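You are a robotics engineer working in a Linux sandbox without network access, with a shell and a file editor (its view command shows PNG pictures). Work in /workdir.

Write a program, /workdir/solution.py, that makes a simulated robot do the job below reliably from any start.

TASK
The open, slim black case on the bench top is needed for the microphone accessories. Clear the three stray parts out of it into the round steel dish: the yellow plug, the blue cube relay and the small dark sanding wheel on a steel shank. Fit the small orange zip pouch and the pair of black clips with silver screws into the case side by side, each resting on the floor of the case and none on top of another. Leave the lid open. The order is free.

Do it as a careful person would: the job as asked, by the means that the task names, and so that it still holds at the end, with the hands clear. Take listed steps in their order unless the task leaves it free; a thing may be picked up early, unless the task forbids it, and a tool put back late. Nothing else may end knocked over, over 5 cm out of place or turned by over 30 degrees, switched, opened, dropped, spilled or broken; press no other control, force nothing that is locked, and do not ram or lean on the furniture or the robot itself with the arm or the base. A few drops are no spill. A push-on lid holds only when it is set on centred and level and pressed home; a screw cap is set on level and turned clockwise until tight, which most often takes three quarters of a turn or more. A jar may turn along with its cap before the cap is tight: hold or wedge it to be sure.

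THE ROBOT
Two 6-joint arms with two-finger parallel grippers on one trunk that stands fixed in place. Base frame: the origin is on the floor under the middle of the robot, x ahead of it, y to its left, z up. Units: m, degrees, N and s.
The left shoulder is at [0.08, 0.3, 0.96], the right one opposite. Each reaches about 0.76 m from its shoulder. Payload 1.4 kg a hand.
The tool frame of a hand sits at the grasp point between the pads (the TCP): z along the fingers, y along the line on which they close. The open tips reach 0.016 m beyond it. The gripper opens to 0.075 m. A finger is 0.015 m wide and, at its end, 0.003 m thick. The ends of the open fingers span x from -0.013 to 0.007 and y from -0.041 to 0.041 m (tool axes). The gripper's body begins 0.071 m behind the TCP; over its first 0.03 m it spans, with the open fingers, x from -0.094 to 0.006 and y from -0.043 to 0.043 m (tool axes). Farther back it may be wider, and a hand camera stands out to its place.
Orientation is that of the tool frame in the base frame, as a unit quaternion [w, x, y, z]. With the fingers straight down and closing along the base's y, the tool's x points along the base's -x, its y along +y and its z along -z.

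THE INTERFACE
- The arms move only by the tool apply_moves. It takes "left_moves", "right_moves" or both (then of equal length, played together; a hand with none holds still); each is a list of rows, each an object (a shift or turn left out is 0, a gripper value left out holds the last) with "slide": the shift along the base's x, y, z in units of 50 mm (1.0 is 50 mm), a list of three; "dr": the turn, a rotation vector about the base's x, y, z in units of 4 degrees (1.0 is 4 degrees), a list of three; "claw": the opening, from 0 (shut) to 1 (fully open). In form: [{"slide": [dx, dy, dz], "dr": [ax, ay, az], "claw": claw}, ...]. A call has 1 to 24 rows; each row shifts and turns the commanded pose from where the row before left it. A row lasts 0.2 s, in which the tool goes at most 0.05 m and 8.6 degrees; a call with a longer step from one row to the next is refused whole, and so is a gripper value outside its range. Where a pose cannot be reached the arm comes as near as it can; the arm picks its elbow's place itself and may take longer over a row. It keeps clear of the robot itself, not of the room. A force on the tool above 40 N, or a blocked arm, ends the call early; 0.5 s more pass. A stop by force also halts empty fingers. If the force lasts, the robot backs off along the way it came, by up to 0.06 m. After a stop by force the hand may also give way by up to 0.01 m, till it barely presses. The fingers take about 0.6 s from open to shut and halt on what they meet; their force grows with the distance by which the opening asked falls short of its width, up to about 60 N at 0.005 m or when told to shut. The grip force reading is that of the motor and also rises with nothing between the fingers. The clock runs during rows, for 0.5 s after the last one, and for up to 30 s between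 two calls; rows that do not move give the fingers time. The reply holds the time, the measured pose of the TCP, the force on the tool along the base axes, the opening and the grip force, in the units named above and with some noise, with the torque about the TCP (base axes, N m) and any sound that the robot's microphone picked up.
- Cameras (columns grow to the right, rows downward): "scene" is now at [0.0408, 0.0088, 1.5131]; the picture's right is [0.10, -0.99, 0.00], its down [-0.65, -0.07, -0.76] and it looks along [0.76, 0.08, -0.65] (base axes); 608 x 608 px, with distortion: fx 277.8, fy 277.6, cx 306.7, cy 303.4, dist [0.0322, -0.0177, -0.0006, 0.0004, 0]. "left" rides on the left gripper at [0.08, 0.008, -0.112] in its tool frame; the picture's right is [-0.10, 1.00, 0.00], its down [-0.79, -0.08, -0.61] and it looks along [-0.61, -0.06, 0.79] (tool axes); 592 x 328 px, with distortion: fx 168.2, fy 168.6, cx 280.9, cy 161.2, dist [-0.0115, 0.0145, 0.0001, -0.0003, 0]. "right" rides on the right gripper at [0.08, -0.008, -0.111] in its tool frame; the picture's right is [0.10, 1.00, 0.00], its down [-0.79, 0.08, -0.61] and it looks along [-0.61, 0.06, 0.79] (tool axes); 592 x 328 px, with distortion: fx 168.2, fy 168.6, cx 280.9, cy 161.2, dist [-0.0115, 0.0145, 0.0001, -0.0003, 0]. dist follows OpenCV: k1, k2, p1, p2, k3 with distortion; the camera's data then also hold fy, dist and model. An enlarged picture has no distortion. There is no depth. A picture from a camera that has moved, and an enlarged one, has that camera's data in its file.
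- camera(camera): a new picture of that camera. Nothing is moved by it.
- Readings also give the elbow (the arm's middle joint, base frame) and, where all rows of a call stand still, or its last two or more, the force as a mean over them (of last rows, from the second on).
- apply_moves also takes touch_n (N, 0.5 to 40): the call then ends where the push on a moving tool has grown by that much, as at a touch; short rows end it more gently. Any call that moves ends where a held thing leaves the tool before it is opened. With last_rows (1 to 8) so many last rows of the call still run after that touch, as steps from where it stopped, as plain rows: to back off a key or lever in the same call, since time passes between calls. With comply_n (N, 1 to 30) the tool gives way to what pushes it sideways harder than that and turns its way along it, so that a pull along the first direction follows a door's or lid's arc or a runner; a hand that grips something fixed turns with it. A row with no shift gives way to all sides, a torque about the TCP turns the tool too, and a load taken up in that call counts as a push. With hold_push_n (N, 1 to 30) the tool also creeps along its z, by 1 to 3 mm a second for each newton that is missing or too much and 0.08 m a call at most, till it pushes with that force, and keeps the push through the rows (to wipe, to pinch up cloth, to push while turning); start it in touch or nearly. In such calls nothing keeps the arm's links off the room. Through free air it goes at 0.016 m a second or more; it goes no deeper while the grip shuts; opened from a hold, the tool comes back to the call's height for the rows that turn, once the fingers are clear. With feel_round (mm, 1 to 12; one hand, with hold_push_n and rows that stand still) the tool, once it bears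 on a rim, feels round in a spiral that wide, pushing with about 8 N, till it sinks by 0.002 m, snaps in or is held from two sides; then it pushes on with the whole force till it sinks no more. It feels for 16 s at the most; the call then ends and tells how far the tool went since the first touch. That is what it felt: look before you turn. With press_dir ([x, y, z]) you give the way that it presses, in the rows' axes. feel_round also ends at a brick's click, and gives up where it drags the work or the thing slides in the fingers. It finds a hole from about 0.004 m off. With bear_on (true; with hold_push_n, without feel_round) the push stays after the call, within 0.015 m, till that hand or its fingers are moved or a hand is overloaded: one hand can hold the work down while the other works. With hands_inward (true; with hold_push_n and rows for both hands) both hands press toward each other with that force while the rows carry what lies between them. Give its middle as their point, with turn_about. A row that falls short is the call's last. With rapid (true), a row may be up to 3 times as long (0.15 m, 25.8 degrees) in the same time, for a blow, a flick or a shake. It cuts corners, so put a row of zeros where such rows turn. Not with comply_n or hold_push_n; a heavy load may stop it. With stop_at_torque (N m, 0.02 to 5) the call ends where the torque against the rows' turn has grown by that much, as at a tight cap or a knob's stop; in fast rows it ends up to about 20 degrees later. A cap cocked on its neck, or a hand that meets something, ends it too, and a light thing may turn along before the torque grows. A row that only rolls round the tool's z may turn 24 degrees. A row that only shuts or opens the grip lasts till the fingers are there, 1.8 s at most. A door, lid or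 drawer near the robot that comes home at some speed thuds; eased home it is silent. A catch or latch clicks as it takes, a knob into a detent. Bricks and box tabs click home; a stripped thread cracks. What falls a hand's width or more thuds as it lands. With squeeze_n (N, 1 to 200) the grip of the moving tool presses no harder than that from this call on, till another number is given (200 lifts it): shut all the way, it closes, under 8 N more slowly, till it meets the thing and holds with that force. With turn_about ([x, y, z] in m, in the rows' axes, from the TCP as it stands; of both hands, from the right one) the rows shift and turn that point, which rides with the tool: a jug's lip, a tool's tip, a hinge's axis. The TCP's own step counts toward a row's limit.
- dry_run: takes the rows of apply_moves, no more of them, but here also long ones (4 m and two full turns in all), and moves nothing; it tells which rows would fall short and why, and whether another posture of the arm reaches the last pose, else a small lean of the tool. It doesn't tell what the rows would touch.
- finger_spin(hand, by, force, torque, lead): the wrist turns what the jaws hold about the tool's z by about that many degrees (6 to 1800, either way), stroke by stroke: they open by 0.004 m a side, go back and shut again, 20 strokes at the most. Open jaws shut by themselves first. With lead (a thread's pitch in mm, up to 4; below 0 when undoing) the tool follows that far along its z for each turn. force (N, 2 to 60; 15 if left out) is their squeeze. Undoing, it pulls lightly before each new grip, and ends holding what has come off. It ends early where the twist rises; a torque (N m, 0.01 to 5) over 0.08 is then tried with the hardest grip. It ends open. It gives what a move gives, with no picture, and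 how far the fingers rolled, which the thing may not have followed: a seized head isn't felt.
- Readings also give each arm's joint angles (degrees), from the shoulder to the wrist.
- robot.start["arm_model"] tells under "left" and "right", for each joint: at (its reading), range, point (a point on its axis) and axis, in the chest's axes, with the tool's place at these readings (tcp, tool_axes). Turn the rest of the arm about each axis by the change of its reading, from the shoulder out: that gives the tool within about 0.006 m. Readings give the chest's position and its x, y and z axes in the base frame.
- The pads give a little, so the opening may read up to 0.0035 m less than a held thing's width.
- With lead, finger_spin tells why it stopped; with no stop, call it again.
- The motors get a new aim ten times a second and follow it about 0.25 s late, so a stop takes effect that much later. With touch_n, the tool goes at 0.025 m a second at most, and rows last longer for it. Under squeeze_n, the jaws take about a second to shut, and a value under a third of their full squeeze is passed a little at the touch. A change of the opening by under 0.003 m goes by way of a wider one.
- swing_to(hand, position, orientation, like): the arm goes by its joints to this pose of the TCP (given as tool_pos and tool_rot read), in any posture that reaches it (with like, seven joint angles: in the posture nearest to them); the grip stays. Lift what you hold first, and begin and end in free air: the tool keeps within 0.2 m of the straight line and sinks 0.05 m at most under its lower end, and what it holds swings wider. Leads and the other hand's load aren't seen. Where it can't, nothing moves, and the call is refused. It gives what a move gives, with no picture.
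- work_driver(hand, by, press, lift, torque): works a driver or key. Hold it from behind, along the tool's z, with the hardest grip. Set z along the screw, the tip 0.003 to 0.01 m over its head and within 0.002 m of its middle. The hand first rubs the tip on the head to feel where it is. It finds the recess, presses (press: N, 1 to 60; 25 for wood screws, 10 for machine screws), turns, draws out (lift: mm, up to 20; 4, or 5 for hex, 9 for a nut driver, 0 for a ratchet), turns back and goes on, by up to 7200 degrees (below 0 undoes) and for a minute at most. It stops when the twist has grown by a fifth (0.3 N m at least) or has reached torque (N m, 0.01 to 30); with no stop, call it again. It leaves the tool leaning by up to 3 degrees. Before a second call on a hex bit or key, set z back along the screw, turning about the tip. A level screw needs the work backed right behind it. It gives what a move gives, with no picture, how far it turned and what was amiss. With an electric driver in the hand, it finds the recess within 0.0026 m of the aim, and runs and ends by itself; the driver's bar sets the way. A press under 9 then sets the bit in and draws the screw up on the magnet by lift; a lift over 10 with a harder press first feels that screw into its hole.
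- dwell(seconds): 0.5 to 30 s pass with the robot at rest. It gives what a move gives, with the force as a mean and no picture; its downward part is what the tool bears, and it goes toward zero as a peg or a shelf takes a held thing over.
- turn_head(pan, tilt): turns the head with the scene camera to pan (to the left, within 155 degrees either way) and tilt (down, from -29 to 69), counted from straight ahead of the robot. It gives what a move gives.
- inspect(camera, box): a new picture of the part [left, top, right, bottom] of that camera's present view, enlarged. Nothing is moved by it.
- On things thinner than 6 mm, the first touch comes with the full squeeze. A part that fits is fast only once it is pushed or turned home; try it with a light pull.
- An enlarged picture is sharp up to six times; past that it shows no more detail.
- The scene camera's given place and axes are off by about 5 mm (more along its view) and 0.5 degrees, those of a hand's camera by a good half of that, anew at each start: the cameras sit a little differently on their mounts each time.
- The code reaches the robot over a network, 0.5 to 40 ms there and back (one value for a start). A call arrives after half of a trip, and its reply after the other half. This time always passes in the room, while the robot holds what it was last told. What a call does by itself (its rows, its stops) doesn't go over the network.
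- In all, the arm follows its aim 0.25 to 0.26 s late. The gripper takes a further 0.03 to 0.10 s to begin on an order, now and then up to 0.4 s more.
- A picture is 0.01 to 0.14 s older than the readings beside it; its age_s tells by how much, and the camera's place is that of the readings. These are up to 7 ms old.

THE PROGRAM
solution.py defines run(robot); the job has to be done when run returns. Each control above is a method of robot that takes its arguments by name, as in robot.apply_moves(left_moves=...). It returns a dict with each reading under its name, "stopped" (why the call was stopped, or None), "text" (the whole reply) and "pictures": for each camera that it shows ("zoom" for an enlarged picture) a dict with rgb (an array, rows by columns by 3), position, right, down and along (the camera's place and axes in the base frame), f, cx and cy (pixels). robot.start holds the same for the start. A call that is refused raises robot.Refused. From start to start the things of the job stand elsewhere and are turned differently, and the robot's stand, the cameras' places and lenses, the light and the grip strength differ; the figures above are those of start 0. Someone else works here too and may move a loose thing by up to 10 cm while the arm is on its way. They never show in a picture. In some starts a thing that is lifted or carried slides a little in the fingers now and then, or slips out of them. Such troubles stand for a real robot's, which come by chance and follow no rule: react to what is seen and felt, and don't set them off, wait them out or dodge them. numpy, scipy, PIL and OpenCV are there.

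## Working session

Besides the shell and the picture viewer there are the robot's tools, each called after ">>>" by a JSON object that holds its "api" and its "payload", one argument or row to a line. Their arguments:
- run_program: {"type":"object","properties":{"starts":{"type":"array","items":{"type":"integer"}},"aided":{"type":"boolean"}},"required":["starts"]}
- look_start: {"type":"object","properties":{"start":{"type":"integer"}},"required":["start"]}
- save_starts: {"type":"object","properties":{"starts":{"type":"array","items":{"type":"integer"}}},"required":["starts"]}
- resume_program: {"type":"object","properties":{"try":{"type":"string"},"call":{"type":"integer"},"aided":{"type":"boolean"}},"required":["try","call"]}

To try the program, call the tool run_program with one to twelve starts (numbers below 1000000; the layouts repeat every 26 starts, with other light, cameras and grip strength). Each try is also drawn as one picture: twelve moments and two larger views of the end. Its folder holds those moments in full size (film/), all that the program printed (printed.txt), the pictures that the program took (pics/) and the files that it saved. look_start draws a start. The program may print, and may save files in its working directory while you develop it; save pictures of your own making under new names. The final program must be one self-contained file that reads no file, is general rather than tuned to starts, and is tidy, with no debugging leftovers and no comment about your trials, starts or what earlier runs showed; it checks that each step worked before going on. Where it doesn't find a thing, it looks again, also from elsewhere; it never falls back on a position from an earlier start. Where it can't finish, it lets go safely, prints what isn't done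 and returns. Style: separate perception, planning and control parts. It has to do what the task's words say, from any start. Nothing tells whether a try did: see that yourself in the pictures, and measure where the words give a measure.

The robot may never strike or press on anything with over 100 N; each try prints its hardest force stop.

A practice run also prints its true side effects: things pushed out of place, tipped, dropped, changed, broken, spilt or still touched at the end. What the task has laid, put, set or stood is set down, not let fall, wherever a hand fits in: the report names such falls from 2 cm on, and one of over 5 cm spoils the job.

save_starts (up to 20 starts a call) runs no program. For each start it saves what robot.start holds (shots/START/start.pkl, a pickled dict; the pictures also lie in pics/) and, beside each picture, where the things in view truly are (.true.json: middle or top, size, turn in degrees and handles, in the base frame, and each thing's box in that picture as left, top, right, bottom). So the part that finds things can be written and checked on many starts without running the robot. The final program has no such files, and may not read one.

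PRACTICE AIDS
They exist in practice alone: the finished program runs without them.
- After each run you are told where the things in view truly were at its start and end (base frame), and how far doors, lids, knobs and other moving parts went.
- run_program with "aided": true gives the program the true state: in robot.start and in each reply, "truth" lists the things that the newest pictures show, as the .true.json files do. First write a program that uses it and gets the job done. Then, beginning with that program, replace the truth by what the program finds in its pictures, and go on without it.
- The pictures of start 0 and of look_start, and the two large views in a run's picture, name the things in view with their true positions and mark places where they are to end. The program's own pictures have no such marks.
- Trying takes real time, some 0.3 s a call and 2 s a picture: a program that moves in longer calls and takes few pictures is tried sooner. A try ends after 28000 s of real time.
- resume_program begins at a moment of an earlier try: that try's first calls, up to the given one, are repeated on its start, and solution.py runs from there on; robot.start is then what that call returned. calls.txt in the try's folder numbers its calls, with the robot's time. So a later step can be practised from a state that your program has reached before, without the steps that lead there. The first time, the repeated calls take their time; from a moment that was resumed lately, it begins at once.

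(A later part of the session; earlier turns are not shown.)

```bash
cd /workdir && ls -la . src dev && wc -l src/* && cat build.py && cat src/10_base.py src/20_shapes.py
```

```text
.:
total 828
drwxr-xr-x  9 agent agent   4096 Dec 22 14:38 .
drwxr-xr-x 22 root  root    4096 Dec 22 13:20 ..
-rw-r--r--  1 agent agent 690844 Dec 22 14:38 a.png
-rw-r--r--  1 agent agent    390 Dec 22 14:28 build.py
drwxr-xr-x  3 agent agent   4096 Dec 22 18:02 dev
-rw-r--r--  1 agent agent    636 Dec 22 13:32 mont.py
-rwxr-xr-x  1 agent agent    740 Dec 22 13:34 mt.py
drwxr-xr-x  2 agent agent   4096 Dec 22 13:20 pics
drwxr-xr-x 33 agent agent   4096 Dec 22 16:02 runs
drwxr-xr-x 42 agent agent   4096 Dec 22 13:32 shots
-rw-r--r--  1 agent agent  97430 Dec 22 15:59 solution.py
drwxr-xr-x  2 agent agent   4096 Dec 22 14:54 src
drwxr-xr-x  3 agent agent   4096 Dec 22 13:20 start0
-rw-r--r--  1 agent agent    729 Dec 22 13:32 tab.py
drwxr-xr-x  2 agent agent   4096 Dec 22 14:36 v

dev:
total 552
drwxr-xr-x 3 agent agent   4096 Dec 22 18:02 .
drwxr-xr-x 9 agent agent   4096 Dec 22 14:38 ..
-rw-r--r-- 1 agent agent 103747 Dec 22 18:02 _all.py
-rw-r--r-- 1 agent agent    415 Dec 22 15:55 case1.py
-rw-r--r-- 1 agent agent    530 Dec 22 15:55 case2.py
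-rw-r--r-- 1 agent agent    562 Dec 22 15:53 chk.py
-rw-r--r-- 1 agent agent    666 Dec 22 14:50 chk2.py
-rw-r--r-- 1 agent agent    634 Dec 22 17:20 cl1.py
-rw-r--r-- 1 agent agent    787 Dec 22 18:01 cl2.py
-rw-r--r-- 1 agent agent   1513 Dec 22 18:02 cl3.py
-rw-r--r-- 1 agent agent   4704 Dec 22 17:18 common.py
-rw-r--r-- 1 agent agent    708 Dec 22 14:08 crop1.py
-rw-r--r-- 1 agent agent   1453 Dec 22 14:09 det1.py
-rw-r--r-- 1 agent agent    503 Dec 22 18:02 e.py
-rw-r--r-- 1 agent agent    284 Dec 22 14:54 ed.py
-rw-r--r-- 1 agent agent   3083 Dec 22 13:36 ex2.py
-rw-r--r-- 1 agent agent   1866 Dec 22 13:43 ex3.py
-rw-r--r-- 1 agent agent   2037 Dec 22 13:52 ex4.py
-rw-r--r-- 1 agent agent   3665 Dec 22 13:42 feas.py
-rw-r--r-- 1 agent agent   2028 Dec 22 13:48 fitcam.py
-rw-r--r-- 1 agent agent   2785 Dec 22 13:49 fitshape.py
-rw-r--r-- 1 agent agent    539 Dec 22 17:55 fp.py
-rw-r--r-- 1 agent agent    879 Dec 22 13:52 fric.py
-rw-r--r-- 1 agent agent    722 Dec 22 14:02 fz.py
-rw-r--r-- 1 agent agent   1514 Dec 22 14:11 fz2.py
-rw-r--r-- 1 agent agent    537 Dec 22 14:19 fz3.py
-rw-r--r-- 1 agent agent   2399 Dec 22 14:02 gp1.py
-rw-r--r-- 1 agent agent   1210 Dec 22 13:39 grip.py
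-rw-r--r-- 1 agent agent   1266 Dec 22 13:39 grip2.py
-rw-r--r-- 1 agent agent   2027 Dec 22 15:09 hook.py
-rw-r--r-- 1 agent agent   1631 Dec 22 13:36 kin0.py
-rw-r--r-- 1 agent agent   1034 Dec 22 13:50 lay.py
-rw-r--r-- 1 agent agent 247851 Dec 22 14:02 loc.pkl
-rw-r--r-- 1 agent agent    795 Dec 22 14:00 loc1.py
-rwxr-xr-x 1 agent agent    209 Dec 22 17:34 par.sh
-rw-r--r-- 1 agent agent    924 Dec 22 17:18 plan1.py
-rw-r--r-- 1 agent agent    956 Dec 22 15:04 plan2.py
-rw-r--r-- 1 agent agent    421 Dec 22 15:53 q1.py
-rw-r--r-- 1 agent agent    857 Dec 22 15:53 q2.py
-rw-r--r-- 1 agent agent   1589 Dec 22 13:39 reg0.py
-rw-r--r-- 1 agent agent   3901 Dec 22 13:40 reg1.py
drwxr-xr-x 2 agent agent   4096 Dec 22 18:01 sc
-rw-r--r-- 1 agent agent   1340 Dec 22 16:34 sc1.py
-rw-r--r-- 1 agent agent    939 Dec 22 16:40 sc2.py
-rw-r--r-- 1 agent agent    322 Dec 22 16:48 sc3.py
-rw-r--r-- 1 agent agent    925 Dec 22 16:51 sc4.py
-rw-r--r-- 1 agent agent    433 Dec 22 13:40 shape0.py
-rw-r--r-- 1 agent agent    655 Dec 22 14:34 surv1.py
-rw-r--r-- 1 agent agent   2066 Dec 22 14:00 truecam.pkl
-rw-r--r-- 1 agent agent    655 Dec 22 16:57 w1.py
-rw-r--r-- 1 agent agent    901 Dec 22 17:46 w2.py
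-rw-r--r-- 1 agent agent    540 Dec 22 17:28 w3.py

src:
total 132
drwxr-xr-x 2 agent agent  4096 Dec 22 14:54 .
drwxr-xr-x 9 agent agent  4096 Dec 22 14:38 ..
-rw-r--r-- 1 agent agent  3664 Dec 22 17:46 10_base.py
-rw-r--r-- 1 agent agent  8381 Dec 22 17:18 20_shapes.py
-rw-r--r-- 1 agent agent  5110 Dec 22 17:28 25_arm.py
-rw-r--r-- 1 agent agent  8695 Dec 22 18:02 30_view.py
-rw-r--r-- 1 agent agent  7338 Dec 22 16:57 40_find.py
-rw-r--r-- 1 agent agent  9081 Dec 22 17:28 45_scene.py
-rw-r--r-- 1 agent agent  7406 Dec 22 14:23 50_locate.py
-rw-r--r-- 1 agent agent  9352 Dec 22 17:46 60_room.py
-rw-r--r-- 1 agent agent 14497 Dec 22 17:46 70_plan.py
-rw-r--r-- 1 agent agent 11723 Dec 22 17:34 75_steps.py
-rw-r--r-- 1 agent agent  8321 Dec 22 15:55 80_control.py
-rw-r--r-- 1 agent agent  8152 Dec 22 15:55 90_job.py
   104 src/10_base.py
   181 src/20_shapes.py
    99 src/25_arm.py
   187 src/30_view.py
   137 src/40_find.py
   181 src/45_scene.py
   158 src/50_locate.py
   178 src/60_room.py
   296 src/70_plan.py
   220 src/75_steps.py
   165 src/80_control.py
   192 src/90_job.py
  2098 total
import glob,sys
s=''.join(open(f).read() for f in sorted(glob.glob('/workdir/src/*.py')))
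if 'final' in sys.argv: s=''.join(l for l in s.splitlines(True) if not l.rstrip().endswith('#dev'))
else: s+=open('/workdir/dev/hook.py').read()+''.join(open(f).read() for f in sys.argv[1:])
compile(s,'solution.py','exec');open('/workdir/solution.py','w').write(s);print(len(s.splitlines()),'lines')
"""Clears three stray parts from a case into a dish and fits a pouch and two clips into it.

The parts of this file: geometry, the shapes of the things, perception, planning, control
and the job. All poses are 4 x 4 matrices in the bench frame, which is the base frame
raised to the bench top. Lengths are in metres.
"""
import itertools
import re
from contextlib import suppress
from dataclasses import dataclass, field, replace
from functools import cache, cached_property, partial

import cv2
import numpy as np
from scipy.linalg import block_diag
from scipy.optimize import least_squares
from scipy.spatial import ConvexHull
from scipy.spatial.transform import Rotation

# ======================================================================================
# Geometry
# ======================================================================================

BENCH_ORIGIN = np.array([0.0, 0.0, 0.84])  # nominal; the calibration measures the rest
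UP = np.array([0.0, 0.0, 1.0])
FINGERS_DOWN = np.diag([-1.0, 1.0, -1.0])


def turn(axis, degrees):
    """Rotation matrices about the axis "x", "y" or "z"."""
    angle = np.radians(degrees)
    k = "xyz".index(axis)
    i, j = (k + 1) % 3, (k + 2) % 3
    out = np.zeros(np.shape(angle) + (3, 3))
    out[..., k, k] = 1.0
    out[..., i, i] = out[..., j, j] = np.cos(angle)
    out[..., j, i], out[..., i, j] = np.sin(angle), -np.sin(angle)
    return out


def make_pose(position=(0.0, 0.0, 0.0), rotation=np.eye(3)):
    batch = np.broadcast_shapes(np.shape(position)[:-1], np.shape(rotation)[:-2])
    out = np.zeros(batch + (4, 4))
    out[..., :3, :3], out[..., :3, 3], out[..., 3, 3] = rotation, position, 1.0
    return out


def inverse(pose):
    back = np.swapaxes(pose[..., :3, :3], -1, -2)
    return make_pose(-(back @ pose[..., :3, 3:])[..., 0], back)


def carry(pose, points):
    """Points (M, 3) given in each of the poses, in the outer frame."""
    return points @ np.swapaxes(pose[..., :3, :3], -1, -2) + pose[..., None, :3, 3]


def local(pose, points):
    """Points of the outer frame, in the frame of one pose."""
    return (points - pose[:3, 3]) @ pose[:3, :3]


def shifted(pose, shift):
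    return make_pose(pose[..., :3, 3] + shift, pose[..., :3, :3])


def nudged(pose, step):
    """The pose shifted by step[:3] and turned about its own origin by step[3:]."""
    step = np.asarray(step, float)
    spin = Rotation.from_rotvec(step[..., 3:]).as_matrix()
    return make_pose(pose[..., :3, 3] + step[..., :3], spin @ pose[..., :3, :3])


def step_between(start, end):
    spin = Rotation.from_matrix(end[:3, :3] @ start[:3, :3].T).as_rotvec()
    return np.concatenate([end[:3, 3] - start[:3, 3], spin])


def line_between(start, end, spacing=0.01):
    """Poses along the straight way from one pose to another, both included."""
    step = step_between(start, end)
    count = int(max(length(step[:3]), 0.15 * length(step[3:])) / spacing) + 2
    return nudged(start, np.linspace(0.0, 1.0, count)[:, None] * step)


def heading(pose):
    return np.degrees(np.arctan2(pose[..., 1, 0], pose[..., 0, 0]))


def length(vectors):
    return np.sqrt(np.einsum("...i,...i->...", vectors, vectors))


def combinations(*axes):
    return np.stack(np.meshgrid(*axes, indexing="ij"), axis=-1).reshape(-1, len(axes)).astype(float)


def box_distance(points, centre, half):
    """Signed distance of points from a box that lies along the axes."""
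    x, y, z = (np.abs(points[..., k] - centre[k]) - half[k] for k in range(3))
    outside = np.sqrt(np.maximum(x, 0) ** 2 + np.maximum(y, 0) ** 2 + np.maximum(z, 0) ** 2)
    return outside + np.minimum(np.maximum(np.maximum(x, y), z), 0)


# ======================================================================================
# The shapes of the things
# ======================================================================================

class Solid:
    """A convex piece of one material."""

    def __init__(self, material, corners):
        hull = ConvexHull(corners)
        self.material = material
        self.corners = np.asarray(corners, float)[hull.vertices]
        self.faces = np.unique(hull.equations.round(6), axis=0)

    def hit(self, eye, rays):
        """How far along each ray the solid begins; infinite where the ray misses it."""
        slope = rays @ self.faces[:, :3].T + 1e-12
        reach = -(self.faces[:, :3] @ eye + self.faces[:, 3]) / slope
        enter = np.where(slope < 0, reach, 0.0).max(axis=1)
        leave = np.where(slope > 0, reach, np.inf).min(axis=1)
        return np.where(enter < leave, enter, np.inf)


def block(size, centre=(0, 0, 0), corner=0.0, top=None, bottom=None):
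    """Corners of a box with rounded upright edges and rounded top and bottom edges."""
    half, points = np.array(size) / 2, []
    for side, radius in ((1, top), (-1, bottom)):
        radius = corner if radius is None else radius
        for sx, sy, around, over in combinations((-1, 1), (-1, 1), np.radians([0, 30, 60, 90]),
                                                 np.radians([0, 45, 90])):
            out = corner - radius * (1 - np.cos(over))
            points.append([sx * (half[0] - corner + out * np.cos(around)),
                           sy * (half[1] - corner + out * np.sin(around)),
                           side * (half[2] - radius * (1 - np.sin(over)))])
    return np.unique(np.round(points, 6), axis=0) + centre


def rod(axis, ends, radii, centre=(0, 0, 0), sides=16):
    """Corners of a round or many-sided rod along the axis 0, 1 or 2."""
    around = (np.arange(sides) + 0.5) * 2 * np.pi / sides
    rings = [np.stack([np.full(sides, end), r * np.cos(around), r * np.sin(around)], axis=1)
             for end, r in zip(ends, np.broadcast_to(radii, 2))]
    return np.roll(np.vstack(rings), axis, axis=1) + centre


@dataclass(frozen=True)
class Hold:
    """A way to take a thing: at this point, across this axis, where it is this wide."""
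    point: tuple
    across: tuple
    width: float
    play: float = 0.0     # so far to either side it may be taken as well
    cost: float = 0.0
    leeway: float = 1.0   # how readily it comes square in fingers that close askew
    floor: float = 0.0    # the fingertips stay this far above its support
    bite: float = 0.02    # and go at most this far beyond the point


@dataclass(eq=False)
class Kind:
    name: str
    solids: list                                 # what the cameras are to find
    goal: str = ""                               # the support on which it has to end
    holds: list = field(default_factory=list)
    extras: list = field(default_factory=list)   # small pieces that only take up room
    upsets: list = field(default_factory=list)   # how it may lie other than upright
    symmetry: int = 360                          # it looks alike after this turn
    rounding: float = 0.002                      # the radius of its edges
    lid: np.ndarray = None                       # the pose of its lid, if it has one
    lid_angle: int = 0

    @cached_property
    def corners(self):
        return np.vstack([solid.corners for solid in self.solids] + self.extras)

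    @cached_property
    def radius(self):
        return length(self.corners[:, :2]).max()

    @cached_property
    def boxes(self):
        """Centre, half size and edge radius of a box around each piece."""
        pieces = [solid.corners for solid in self.solids] + self.extras
        halves = [np.ptp(piece, axis=0) / 2 for piece in pieces]
        return [(piece.min(axis=0) + half, half, min(self.rounding, half.min()))
                for piece, half in zip(pieces, halves)]

    @cached_property
    def skin(self):
        """Points around the top and the bottom of each piece, to tell what it would run into."""
        points = []
        for centre, half, edge in self.boxes:
            grid = combinations(*[np.linspace(-1, 1, int(h / 0.005) + 2) for h in half[:2]], (-1, 1))
            points.append(centre + (half - 0.2 * edge) * grid[np.abs(grid[:, :2]).max(axis=1) == 1])
        return np.vstack(points)

    @cached_property
    def outline(self):
        """Points around it as seen from above."""
        ring = self.corners[ConvexHull(self.corners[:, :2]).vertices] * [1, 1, 0]
        return np.vstack([np.linspace(a, b, int(length(b - a) / 0.01) + 1, endpoint=False)
                          for a, b in zip(ring, np.roll(ring, -1, axis=0))])

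    def depth(self, rotation):
        """How far the lowest point lies under the origin at these rotations."""
        return -(rotation[..., 2, :] @ self.corners.T).min(axis=-1)


X, Y, Z = (1, 0, 0), (0, 1, 0), (0, 0, 1)
PLUG = Kind(
    "yellow plug", [Solid("yellow", block((0.036, 0.026, 0.014), corner=0.002))], "dish",
    [Hold((0, 0, 0.004), Y, 0.026, 0.005), Hold((0.004, 0, 0.003), X, 0.044, cost=1.0),
     Hold((0, 0, 0), Z, 0.014)],
    extras=[block((0.008, 0.018, 0.006), (0.022, 0, 0))], upsets=[turn("x", 90), turn("y", -90)])
RELAY = Kind(
    "blue relay", [Solid("blue", block((0.028, 0.028, 0.026), corner=0.002))], "dish",
    [Hold((0, 0, 0), X, 0.028), Hold((0, 0, 0), Y, 0.028)],
    extras=[block((0.02, 0.018, 0.009), (0, 0, 0.0175))], symmetry=90)
WHEEL = Kind(
    "sanding wheel", [Solid("grit", rod(0, (-0.007, 0.037), 0.0107, sides=12)),
                      Solid("steel", rod(0, (-0.037, -0.007), 0.003, sides=8))], "dish",
    [Hold((0.013, 0, 0), Y, 0.022, 0.008, leeway=2.0),
     Hold((0.015, 0, 0), X, 0.044, cost=1.0, leeway=0.6, bite=-0.0035)], rounding=0.009)
POUCH = Kind(
    "orange pouch", [Solid("orange", block((0.1, 0.04, 0.022), corner=0.009))], "case",
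    [Hold((0, 0, 0), Y, 0.04, 0.012), Hold((0, 0, 0), Z, 0.022, 0.012)],
    upsets=[turn("x", 90)], symmetry=180, rounding=0.008)
CLIP = Kind(
    "black clip", [Solid("black", block((0.06, 0.026, 0.013), (0, 0, -0.0065), 0.005)),
                   Solid("black", block((0.022, 0.023, 0.016), (-0.017, 0, 0.005), 0.004)),
                   Solid("steel", rod(2, (0.0, 0.0095), 0.009, (0.015, 0, 0)))], "case",
    [Hold((-0.002, 0, -0.002), Y, 0.026, 0.01), Hold((-0.017, 0, 0), Z, 0.026)],
    upsets=[turn("x", 90), turn("x", -90), turn("x", 180)])

CASE_SIZE = np.array([0.27, 0.125, 0.03])
LID_SIZE = np.array([0.27, 0.125, 0.026])
CASE_CORNER = 0.022
CASE_WALL = 0.009
CASE_FLOOR = 0.014


@cache
def open_case(angle):
    """The case with its lid open by so many degrees. It is held by a wall or by the lid."""
    lid = (make_pose((0, CASE_SIZE[1] / 2, CASE_SIZE[2] + 0.0005), turn("x", -angle))
           @ make_pose((0, -CASE_SIZE[1] / 2, 0.0135)))
    x, y = (CASE_SIZE[:2] - CASE_WALL) / 2
    holds = [Hold(point, across, CASE_WALL, play, leeway=0.6, floor=CASE_FLOOR)
             for point, across, play in (((x, 0, 0.026), X, 0.02), ((-x, 0, 0.026), X, 0.02),
                                         ((0, -y, 0.026), Y, 0.04))]
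    holds += [Hold(tuple(point), tuple(lid[:3, 2]), LID_SIZE[2], cost=3.0, leeway=0.5)
              for point in carry(lid, combinations(np.linspace(-0.08, 0.08, 5), [-0.052], [0]))]
    base = block(CASE_SIZE, (0, 0, CASE_SIZE[2] / 2), CASE_CORNER, 0.003, 0.007)
    cover = carry(lid, block(LID_SIZE, corner=CASE_CORNER, top=0.013, bottom=0.003))
    return Kind("case", [Solid("black", base), Solid("black", cover)], holds=holds, lid=lid,
                lid_angle=angle)


CASE = open_case(100)

DISH_RIM, DISH_FOOT, DISH_HEIGHT, DISH_FLOOR = 0.0746, 0.062, 0.042, 0.017
DISH = Kind("dish", [
    Solid("sheet", rod(2, (DISH_HEIGHT - 0.001, DISH_HEIGHT), DISH_RIM, sides=40))], symmetry=1)

VESSELS = ("case", "dish")
WANTED = {CASE: 1, DISH: 1, PLUG: 1, RELAY: 1, WHEEL: 1, POUCH: 1, CLIP: 2}
LEVEL = {"bench": 0.0, "case": CASE_FLOOR, "dish": DISH_FLOOR}


@dataclass(eq=False)
class Thing:
    kind: Kind
    pose: np.ndarray
    support: str = "bench"
    score: float = 0.0  # how well it fits a picture; 0 while it is only expected here
    moves: int = 0      # how often it has been laid down

    @property
    def position(self):
        return self.pose[:3, 3]
```

```bash
cd /workdir && cat src/25_arm.py src/30_view.py src/40_find.py
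```

```text
# ======================================================================================
# The shape of an arm
# ======================================================================================

FEET = {"left": np.array([0.06, 0.3, 0.12]), "right": np.array([0.06, -0.3, 0.12])}
LINKS = (0.02, 0.264, 0.2523, 0.074)
WRIST_TO_TCP = np.array([0.044, 0.0, 0.1664])
JOINT_LOW = np.array([-80.0, 2.0, 26.0, -65.0, -80.0, -114.0])
JOINT_HIGH = np.array([80.0, 150.0, 140.0, 93.0, 80.0, 114.0])
LINK_RADIUS = 0.05
FULL_OPENING = 0.075
TIP = 0.016
FINGER_BACK = 0.007
FINGER = np.array([  # along the tool's z: the slanted edge's x and the thickness
    (0.016, -0.007, 0.003), (0.008, -0.013, 0.004), (0.0, -0.019, 0.0055),
    (-0.01, -0.028, 0.008), (-0.02, -0.038, 0.011), (-0.03, -0.048, 0.0145),
    (-0.045, -0.067, 0.02), (-0.06, -0.094, 0.025)])
FINGER_OUTLINE = np.array([  # a fingertip as the hand's camera sees it
    (7, 11, -20), (7, 7.2, -10), (7, 5.5, 0), (7, 2.6, 16), (7, 0, 16), (-4.2, 0, 16),
    (-17.8, 0, 0)]) / 1000


def arm_chain(side, joints):
    """The tool's pose, and a point on each joint's axis with that axis, at these angles."""
    swing, raise_, elbow, nod, wave, roll = np.moveaxis(joints, -1, 0)
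    plane = turn("z", swing)
    points = [np.broadcast_to(FEET[side], plane.shape[:-1])]
    for size, slope in zip(LINKS, (0 * swing, raise_, raise_ - elbow, raise_ - elbow - nod)):
        link = plane @ turn("y", -slope)
        points.append(points[-1] + size * link[..., 0])
    tool = link @ turn("z", -wave) @ turn("y", 90) @ turn("z", roll)
    axes = [plane[..., 2], -plane[..., 1], plane[..., 1], plane[..., 1], -link[..., 2],
            tool[..., 2]]
    return (make_pose(points[-1] + tool @ WRIST_TO_TCP, tool),
            np.stack(points + points[-1:], axis=-2), np.stack(axes, axis=-2))


def arm_joints(side, poses):
    """The joint angles for these tool poses; out of reach, the elbow comes out straight."""
    foot, upper, fore, neck = LINKS
    x, y, z = np.moveaxis(poses[..., :3, 3] - poses[..., :3, :3] @ WRIST_TO_TCP - FEET[side], -1, 0)
    swing = np.arctan2(y, x)
    tool = turn("z", -np.degrees(swing)) @ poses[..., :3, :3]
    slope = np.arctan2(tool[..., 0, 2], -tool[..., 2, 2]) - np.pi / 2
    out, up = np.hypot(x, y) - foot - neck * np.cos(slope), z - neck * np.sin(slope)
    elbow = np.arccos(np.clip((out**2 + up**2 - upper**2 - fore**2) / (2 * upper * fore), -1, 1))
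    raise_ = np.arctan2(up, out) + np.arctan2(fore * np.sin(elbow), upper + fore * np.cos(elbow))
    wave = np.arcsin(np.clip(-tool[..., 1, 2], -1, 1))
    roll = np.arctan2(tool[..., 1, 0], tool[..., 1, 1])
    return np.degrees(np.stack([swing, raise_, elbow, raise_ - elbow - slope, wave, roll], axis=-1))


@cache
def finger_points(opening):
    """Points on the outer faces of both fingers and on the edges of their pads."""
    points = []
    for z in (0.016, 0.009, 0.002, -0.006, -0.014, -0.022, -0.031, -0.04, -0.05, -0.06):
        slant, thickness = (np.interp(-z, -FINGER[:, 0], FINGER[:, k]) for k in (1, 2))
        across = np.linspace(slant, FINGER_BACK, int((FINGER_BACK - slant) / 0.022) + 2)
        points += [(x, thickness, z) for x in across]
        points += [(x, 0.0, z) for x in (slant, FINGER_BACK) if z > 0.01 or -0.035 < z < -0.02]
    points = np.array(points) + [0, opening / 2, 0]
    return np.vstack([points, points * [1, -1, 1]])


@cache
def hand_balls(opening):
    """Centres, in the tool's frame, and radii of balls that hold the hand and room around it."""
    fingers = finger_points(opening)
    parts = [(fingers, np.clip(-0.15 * fingers[:, 2] - 0.002, 0.0, 1.0)),
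             (combinations(np.linspace(-0.09, 0.002, 5), (-0.04, 0, 0.04), (-0.075, -0.097)), 0.014),
             (combinations([-0.044], [0], (-0.11, -0.14, -0.17)), 0.04),
             (combinations((0.01, 0.035, 0.06), [0], [-0.122]), 0.02),
             (combinations([0.088], [0], [-0.122]), 0.034)]
    return (np.vstack([centres for centres, _ in parts]),
            np.concatenate([np.broadcast_to(radii, len(centres)) for centres, radii in parts]))


def hand_pieces(opening):
    """Convex pieces, in the tool's frame, that make up the fingers and the gripper's body."""
    fingers = finger_points(opening)
    return [fingers[(side * fingers[:, 1] > 0) & (np.abs(fingers[:, 2] - z) < 0.021)]
            for side in (-1, 1) for z in (-0.003, -0.041)
            ] + [block((0.104, 0.15, 0.13), (-0.044, 0, -0.124))]


def link_balls(side, joints):
    """Centres of balls that hold the forearm and the motors of the wrist."""
    _, points, axes = arm_chain(side, joints)
    elbow, neck, wrist, motor = (*np.moveaxis(points[..., 2:5, :], -2, 0), -axes[..., 4, :])
    return np.stack([neck + part * (elbow - neck) for part in (0.0, 0.25, 0.5, 0.75)]
                    + [wrist + 0.07 * motor, (neck + wrist) / 2 + 0.04 * motor], axis=-2)


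def read_pose(reply, side):
    rotation = Rotation.from_quat(np.roll(reply[side + "_tool_rot"], -1)).as_matrix()
    return make_pose(np.array(reply[side + "_tool_pos"]) - BENCH_ORIGIN, rotation)


# ======================================================================================
# Perception: pictures
# ======================================================================================

def disk(radius):
    return cv2.getStructuringElement(cv2.MORPH_ELLIPSE, (2 * radius + 1, 2 * radius + 1))


def grown(mask, radius):
    """The mask widened by so many pixels, or narrowed if the radius is below zero."""
    change = cv2.dilate if radius >= 0 else cv2.erode
    return change(mask.astype(np.uint8), disk(abs(radius))) > 0


def blurred(image, sigma):
    return cv2.GaussianBlur(image.astype(np.float32), (0, 0), sigma)


def masked_blur(image, mask, sigma):
    return blurred(image * mask, sigma) / (blurred(mask, sigma) + 1e-4)


def pick(image, pixels):
    """The image's values at these pixels (..., 2); 0 outside it."""
    count, row = pixels.size // 2, 1024
    table = np.zeros((count // row + 1, row, 2), np.float32)
    table.reshape(-1, 2)[:count] = pixels.reshape(-1, 2)
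    values = cv2.remap(np.asarray(image, np.float32), table, None, cv2.INTER_LINEAR)
    return values.reshape(table.size // 2, -1)[:count].reshape(pixels.shape[:-1] + image.shape[2:])


def ramp(value, no, yes):
    """0 at `no`, 1 at `yes`, even in between."""
    return np.clip((value - no) / (yes - no), 0.0, 1.0)


class View:
    """A picture with its camera's lens and pose."""

    def __init__(self, picture):
        axes = np.array([picture["right"], picture["down"], picture["along"]]).T
        self.rgb = np.asarray(picture["rgb"])
        self.pose = make_pose(np.array(picture["position"]) - BENCH_ORIGIN,
                              Rotation.from_matrix(axes).as_matrix())
        self.focal = np.array([picture["f"], picture.get("fy", picture["f"])])
        self.centre = np.array([picture["cx"], picture["cy"]])
        self.distortion = np.array(picture.get("dist", np.zeros(5)), float)
        self.hidden = None  # the pixels that the robot covers or that lie off the bench
        self.softened = {}

    def join(self, other):
        """Widens this enlarged picture to the right by an overlapping one."""
        scale = self.focal[0] / other.focal[0]
        corner = self.centre - scale * other.centre
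        height, width = self.size
        size = (int(corner[0] + scale * other.size[1]) - 1, height)
        whole = cv2.warpAffine(other.rgb, np.column_stack([scale * np.eye(2), corner]), size,
                               flags=cv2.INTER_CUBIC, borderMode=cv2.BORDER_REPLICATE)
        seam = min(int((corner[0] + width) / 2), width)
        whole[:, :seam] = self.rgb[:, :seam]
        self.rgb = whole

    @property
    def size(self):
        return self.rgb.shape[:2]

    @property
    def eye(self):
        return self.pose[:3, 3]

    def project(self, points, pose=None):
        seen = local(self.pose if pose is None else pose, points)
        depth = np.maximum(seen[..., 2], 0.005)
        x, y = seen[..., 0] / depth, seen[..., 1] / depth
        if self.distortion.any():
            k1, k2, p1, p2 = self.distortion[:4]
            x, y = np.clip(x, -20, 20), np.clip(y, -20, 20)
            r = np.minimum(x * x + y * y, 5.0)
            gain = 1 + r * (k1 + r * k2) + 2 * (p1 * y + p2 * x)
            x, y = x * gain + p2 * r, y * gain + p1 * r
        (fx, fy), (cx, cy) = self.focal, self.centre
        return np.stack([x * fx + cx, y * fy + cy], axis=-1)

    def lens_rays(self, pixels):
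        """The rays of these pixels in the camera's frame, with a depth of one."""
        matrix = np.array([[self.focal[0], 0, self.centre[0]],
                           [0, self.focal[1], self.centre[1]], [0, 0, 1]])
        flat = cv2.undistortPoints(np.array(pixels, float).reshape(-1, 1, 2), matrix,
                                   self.distortion).reshape(np.shape(pixels))
        return np.concatenate([flat, np.ones_like(flat[..., :1])], axis=-1)

    @cached_property
    def all_rays(self):
        height, width = self.size
        return self.lens_rays(np.dstack(np.meshgrid(np.arange(width), np.arange(height))))

    def on_level(self, lens_rays, level=0.0, pose=None):
        """Where these rays meet the level plane at that height."""
        pose = self.pose if pose is None else pose
        rays = lens_rays @ pose[:3, :3].T
        return pose[:3, 3] + rays * (level - pose[2, 3]) / np.minimum(rays[..., 2:], -1e-3)

    def cover(self, *corner_sets):
        """The pixels that these convex pieces cover."""
        mask = np.zeros(self.size, np.uint8)
        for corners in corner_sets:
            ahead = corners[local(self.pose, corners)[:, 2] > 0.01]
            if len(ahead) > 2:
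                outline = cv2.convexHull(self.project(ahead).round().astype(np.int32))
                cv2.fillConvexPoly(mask, outline, 1)
        return mask > 0

    def cover_of(self, *things):
        return self.cover(*[carry(t.pose, t.kind.corners) for t in things if t.kind.goal],
                          *[carry(t.pose, solid.corners) for t in things if not t.kind.goal
                            for solid in t.kind.solids])

    def sample(self, image, points):
        return pick(image, self.project(points))

    @cached_property
    def colour(self):
        """Logarithms of red over green, of green over blue and of the brightness."""
        red, green, blue = np.moveaxis(np.log(blurred(self.rgb, 0.8) + 10.0), -1, 0)
        return red - green, green - blue, (red + green) / 2

    @cached_property
    def edges(self):
        """Sharp edges as vectors of twice their angle, of a length that saturates at one."""
        image = np.sqrt(self.rgb + np.float32(4.0))
        (dx, dy), (wide_x, wide_y) = (
            [cv2.Sobel(blurred(image, sigma), cv2.CV_32F, *order, scale=0.125)
             for order in ((1, 0), (0, 1))] for sigma in (0.8, 3.0))
        a, b = (dx * dx - dy * dy).mean(axis=2), (2 * dx * dy).mean(axis=2)
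        power = np.hypot(a, b) + 1e-9
        softness = np.clip((dx * wide_x + dy * wide_y).mean(axis=2) / power, 0.0, 1.0)
        strength = power * (1 - softness) ** 2
        return np.dstack([a, b]) * (strength**0.7 / (strength**0.7 + 0.04) / power)[..., None]

    def soft_edges(self, sigma):
        """The edges, widened by about so many pixels."""
        sigma = 1.4 ** round(np.log(max(sigma, 0.7)) / np.log(1.4))
        if sigma not in self.softened:
            self.softened[sigma] = blurred(self.edges, sigma)
        return self.softened[sigma]

    def edge_fit(self, pixels, facing, sigma):
        """How well edges run through these pixels (rows, N, 2) in the N given directions."""
        seen = pick(self.soft_edges(sigma), pixels)
        return seen[..., 0] * facing[:, 0] + seen[..., 1] * facing[:, 1]

    @cached_property
    def bench_colour(self):
        red, yellow, light = self.colour
        brown = (red > 0.2) & (red < 0.7) & (yellow > 0.1) & (yellow < red + 0.2) & (light > 3.7)
        if brown.sum() < 500:
            return np.array([0.35, 0.38, np.percentile(light, 90)])
        return np.array([np.median(channel[brown]) for channel in self.colour])

    @cached_property
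    def materials(self):
        """For each material, how much each pixel looks like it (0 to 1)."""
        red, yellow, light = self.colour
        redder, yellower, lighter = (a - b for a, b in zip(self.colour, self.bench_colour))
        grey = ramp(red, 0.26, 0.14) * ramp(red, -0.6, -0.4)
        plain = grey * ramp(yellow, 0.4, 0.25)
        matt, around = (cv2.morphologyEx(lighter, cv2.MORPH_OPEN, disk(size)) for size in (3, 10))
        return {
            "bench": (ramp(np.abs(redder), 0.22, 0.12) * ramp(np.abs(yellower), 0.32, 0.2)
                      * ramp(yellower - redder, 0.24, 0.16) * ramp(lighter, -2.0, -1.6)),
            "case": plain * ramp(lighter, -0.4, -0.9),
            "dish": np.ones_like(light),
            "yellow": ramp(yellow - red, 0.6, 0.9),
            "blue": ramp(red + yellow, -0.7, -1.1) * ramp(lighter - yellow, -0.7, -0.3),
            "orange": (ramp(redder + yellower, 0.12, 0.32) * ramp(red, 0.22, 0.34)
                       * ramp(yellow, 0.3, 0.45) * ramp(lighter, -0.9, -0.5)),
            "black": plain * ramp(matt, -0.1, -0.55),
            "grit": plain * ramp(lighter, 0.3, -0.05) * ramp(lighter, -1.9, -1.3),
            "steel": plain * np.maximum(ramp(lighter, -1.0, -0.5), ramp(lighter - around, 0.3, 0.6)),
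            "sheet": 0.6 + 0.4 * grey * ramp(lighter, -1.3, -0.9)}

    @cached_property
    def bare_bench(self):
        """Where the picture shows the bench top, its dark specks included."""
        return grown(grown(grown(self.materials["bench"] > 0.5, -1), 6), -8)


# ======================================================================================
# Perception: finding things by their outlines and colours
# ======================================================================================

def trace(view, line, count):
    """Points evenly along a line in the picture, and the line's direction as an edge vector."""
    steps = np.diff(view.project(line), axis=0)
    run = np.concatenate([[0.0], np.cumsum(length(steps) + 1e-9)])
    at = np.interp((np.arange(count) + 0.5) * run[-1] / count, run, np.arange(len(run)))
    index, part = at.astype(int), at[:, None] % 1
    angle = 2 * np.arctan2(steps[index, 0], -steps[index, 1])
    return (line[index] * (1 - part) + line[index + 1] * part,
            np.column_stack([np.cos(angle), np.sin(angle)]))


def climb(score, start, steps, rounds=6):
    """Goes uphill on a grid of these steps; `score` rates many points at once."""
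    moves = combinations(*[(0, -step, step) if step else (0,) for step in steps])
    for _ in range(rounds):
        scores = score(start + moves)
        start = start + moves[scores.argmax()]
        if scores.argmax() == 0:
            break
    return start, scores.max()


class Stencil:
    """Points on the outline, on the body and around a thing as one view would show it."""

    def __init__(self, view, kind, pose, count):
        eye, rim, facing, halo, self.bodies = local(pose, view.eye), [], [], [], []

        def first_hit(points, solids):
            return np.min([np.full(len(points), np.inf)]
                          + [solid.hit(eye, points - eye) for solid in solids], axis=0)

        for solid in kind.solids:
            others = [other for other in kind.solids if other is not solid]
            corners = carry(pose, solid.corners)
            ring = cv2.convexHull(view.project(corners).astype(np.float32), returnPoints=False)[:, 0]
            points, directions = trace(view, corners[[*ring, ring[0]]], count // len(kind.solids))
            points = local(pose, points)
            shown = first_hit(points, others) > 0.9995
            rim.append(points[shown])
            facing.append(directions[shown])
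            outward = np.cross(np.roll(points, -1, 0) - np.roll(points, 1, 0), points - eye)
            around = (points + 0.0035 * outward / (length(outward)[:, None] + 1e-12))[::2]
            halo.append(around[np.isinf(first_hit(around, others))])
            inward = np.resize([0.2, 0.6, 0.35], len(around))[:, None]
            rays = points[::2] * (1 - inward) + points.mean(axis=0) * inward - eye
            body = eye + rays * np.minimum(solid.hit(eye, rays), 1.0)[:, None]
            self.bodies.append((solid.material, body[first_hit(body, others) > 0.9995]))
        self.rim, self.facing, self.halo = np.vstack(rim), np.vstack(facing), np.vstack(halo)
        angles = np.arange(4) * np.pi / 2
        self.sectors = (1 + self.facing @ [np.cos(angles), np.sin(angles)]) ** 3


class Finder:
    """Fits things that lie on one support to the part of a view that is not hidden."""

    LEAST_IN_SIGHT = 0.7  # a thing of which less shows loses score

    def __init__(self, view, support, hidden):
        self.view, self.support, self.open = view, support, (~hidden).astype(np.float32)

    def in_sight(self, thing):
        rim = Stencil(self.view, thing.kind, thing.pose, 60).rim
        return self.view.sample(self.open, carry(thing.pose[None], rim)).mean()

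    def score(self, stencil, poses, blur):
        """From 0 to 1: how well outline, colours and surroundings fit at each pose."""
        def share(material, points):
            pixels = view.project(carry(poses, points))
            shown = pick(self.open, pixels)
            unlike = ((1 - pick(view.materials[material], pixels)) * shown).sum(axis=1)
            return 1 - (unlike + 0.4) / (shown.sum(axis=1) + 1.0)

        view = self.view
        sigma = blur * view.focal[0] / length(poses[0, :3, 3] - view.eye)
        rim = view.project(carry(poses, stencil.rim))
        shown = pick(self.open, rim)
        edges = view.edge_fit(rim, stencil.facing, sigma) * shown
        by_direction = edges @ stencil.sectors / (shown @ stencil.sectors + 1e-3)
        outline = (edges.mean(axis=1) + by_direction.min(axis=1) * shown.mean(axis=1)) / 2
        outline /= np.maximum(shown.mean(axis=1), self.LEAST_IN_SIGHT)
        colour = np.prod([share(*body) for body in stencil.bodies if len(body[1])], axis=0)
        surroundings = 0.4 + 0.6 * share(self.support, stencil.halo)
        return (outline + 0.1 * shown.mean(axis=1)) * colour * surroundings

    def refine(self, thing, spread=0.002):
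        """The thing shifted and turned on its support to where it fits best."""
        kind, pose = thing.kind, thing.pose
        while spread > 0.0002:
            stencil = Stencil(self.view, kind, pose, 120 if kind.goal else 240)
            blur = max(0.7 * spread, 0.006 * kind.radius)

            def moved(steps):
                return nudged(pose, np.insert(steps, [2, 2, 2], 0.0, axis=-1))

            spin = spread / kind.radius if kind.symmetry > 1 else 0.0
            step, score = climb(lambda steps: self.score(stencil, moved(steps), blur),
                                np.zeros(3), (spread, spread, spin))
            pose, spread = moved(step), spread / 2
        return replace(thing, pose=pose, score=score * (1.0 if pose[2, 2] > 0.9 else 0.7))

    def fit_lid(self, case):
        """The case with its lid at the angle that fits best; fully open is the likeliest."""
        fits = [self.refine(replace(case, kind=open_case(angle)), 0.005)
                for angle in (100, 98, 96, 93, 90, 86, 82, 77, 72, 66, 60)]
        return max(fits, key=lambda fit: fit.score * (1.1 if fit.kind is CASE else 1.0))

    def find(self, kind, spots, spacing):
        """The best fit of this kind of thing, lying in any way near any of the spots."""
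        view, fits = self.view, [Thing(kind, make_pose(), self.support)]
        likely = np.max([view.materials[solid.material] for solid in kind.solids], axis=0)
        likely = grown(blurred(likely * self.open, 3.0) > 0.55, 3)
        spots = spots[view.sample(likely, spots + UP * 0.013) > 0.5]
        patches = np.unique((spots / 0.2).round(), axis=0, return_inverse=True)[1].ravel()
        count = int(np.radians(kind.symmetry) * kind.radius / (2 * spacing)) + 1
        for rest in [np.eye(3)] + kind.upsets:
            trials = []
            for patch, step in itertools.product(np.unique(patches), range(count)):
                rotation = turn("z", step * kind.symmetry / count) @ rest
                places = spots[patches == patch] + UP * max(kind.depth(rotation), 0.0)
                stencil = Stencil(view, kind, make_pose(places.mean(axis=0), rotation), 48)
                poses = make_pose(places, rotation)
                scores = self.score(stencil, poses, 0.5 * spacing)
                trials.append(Thing(kind, poses[scores.argmax()], self.support, scores.max()))
            trials.sort(key=lambda trial: -trial.score)
            fits += [self.refine(trial, 0.6 * spacing) for trial in trials[:5]]
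        return max(fits, key=lambda fit: fit.score)


def lattice(xs, ys, spacing, level=0.0):
    return combinations(np.arange(*xs, spacing), np.arange(*ys, spacing), [level])
```

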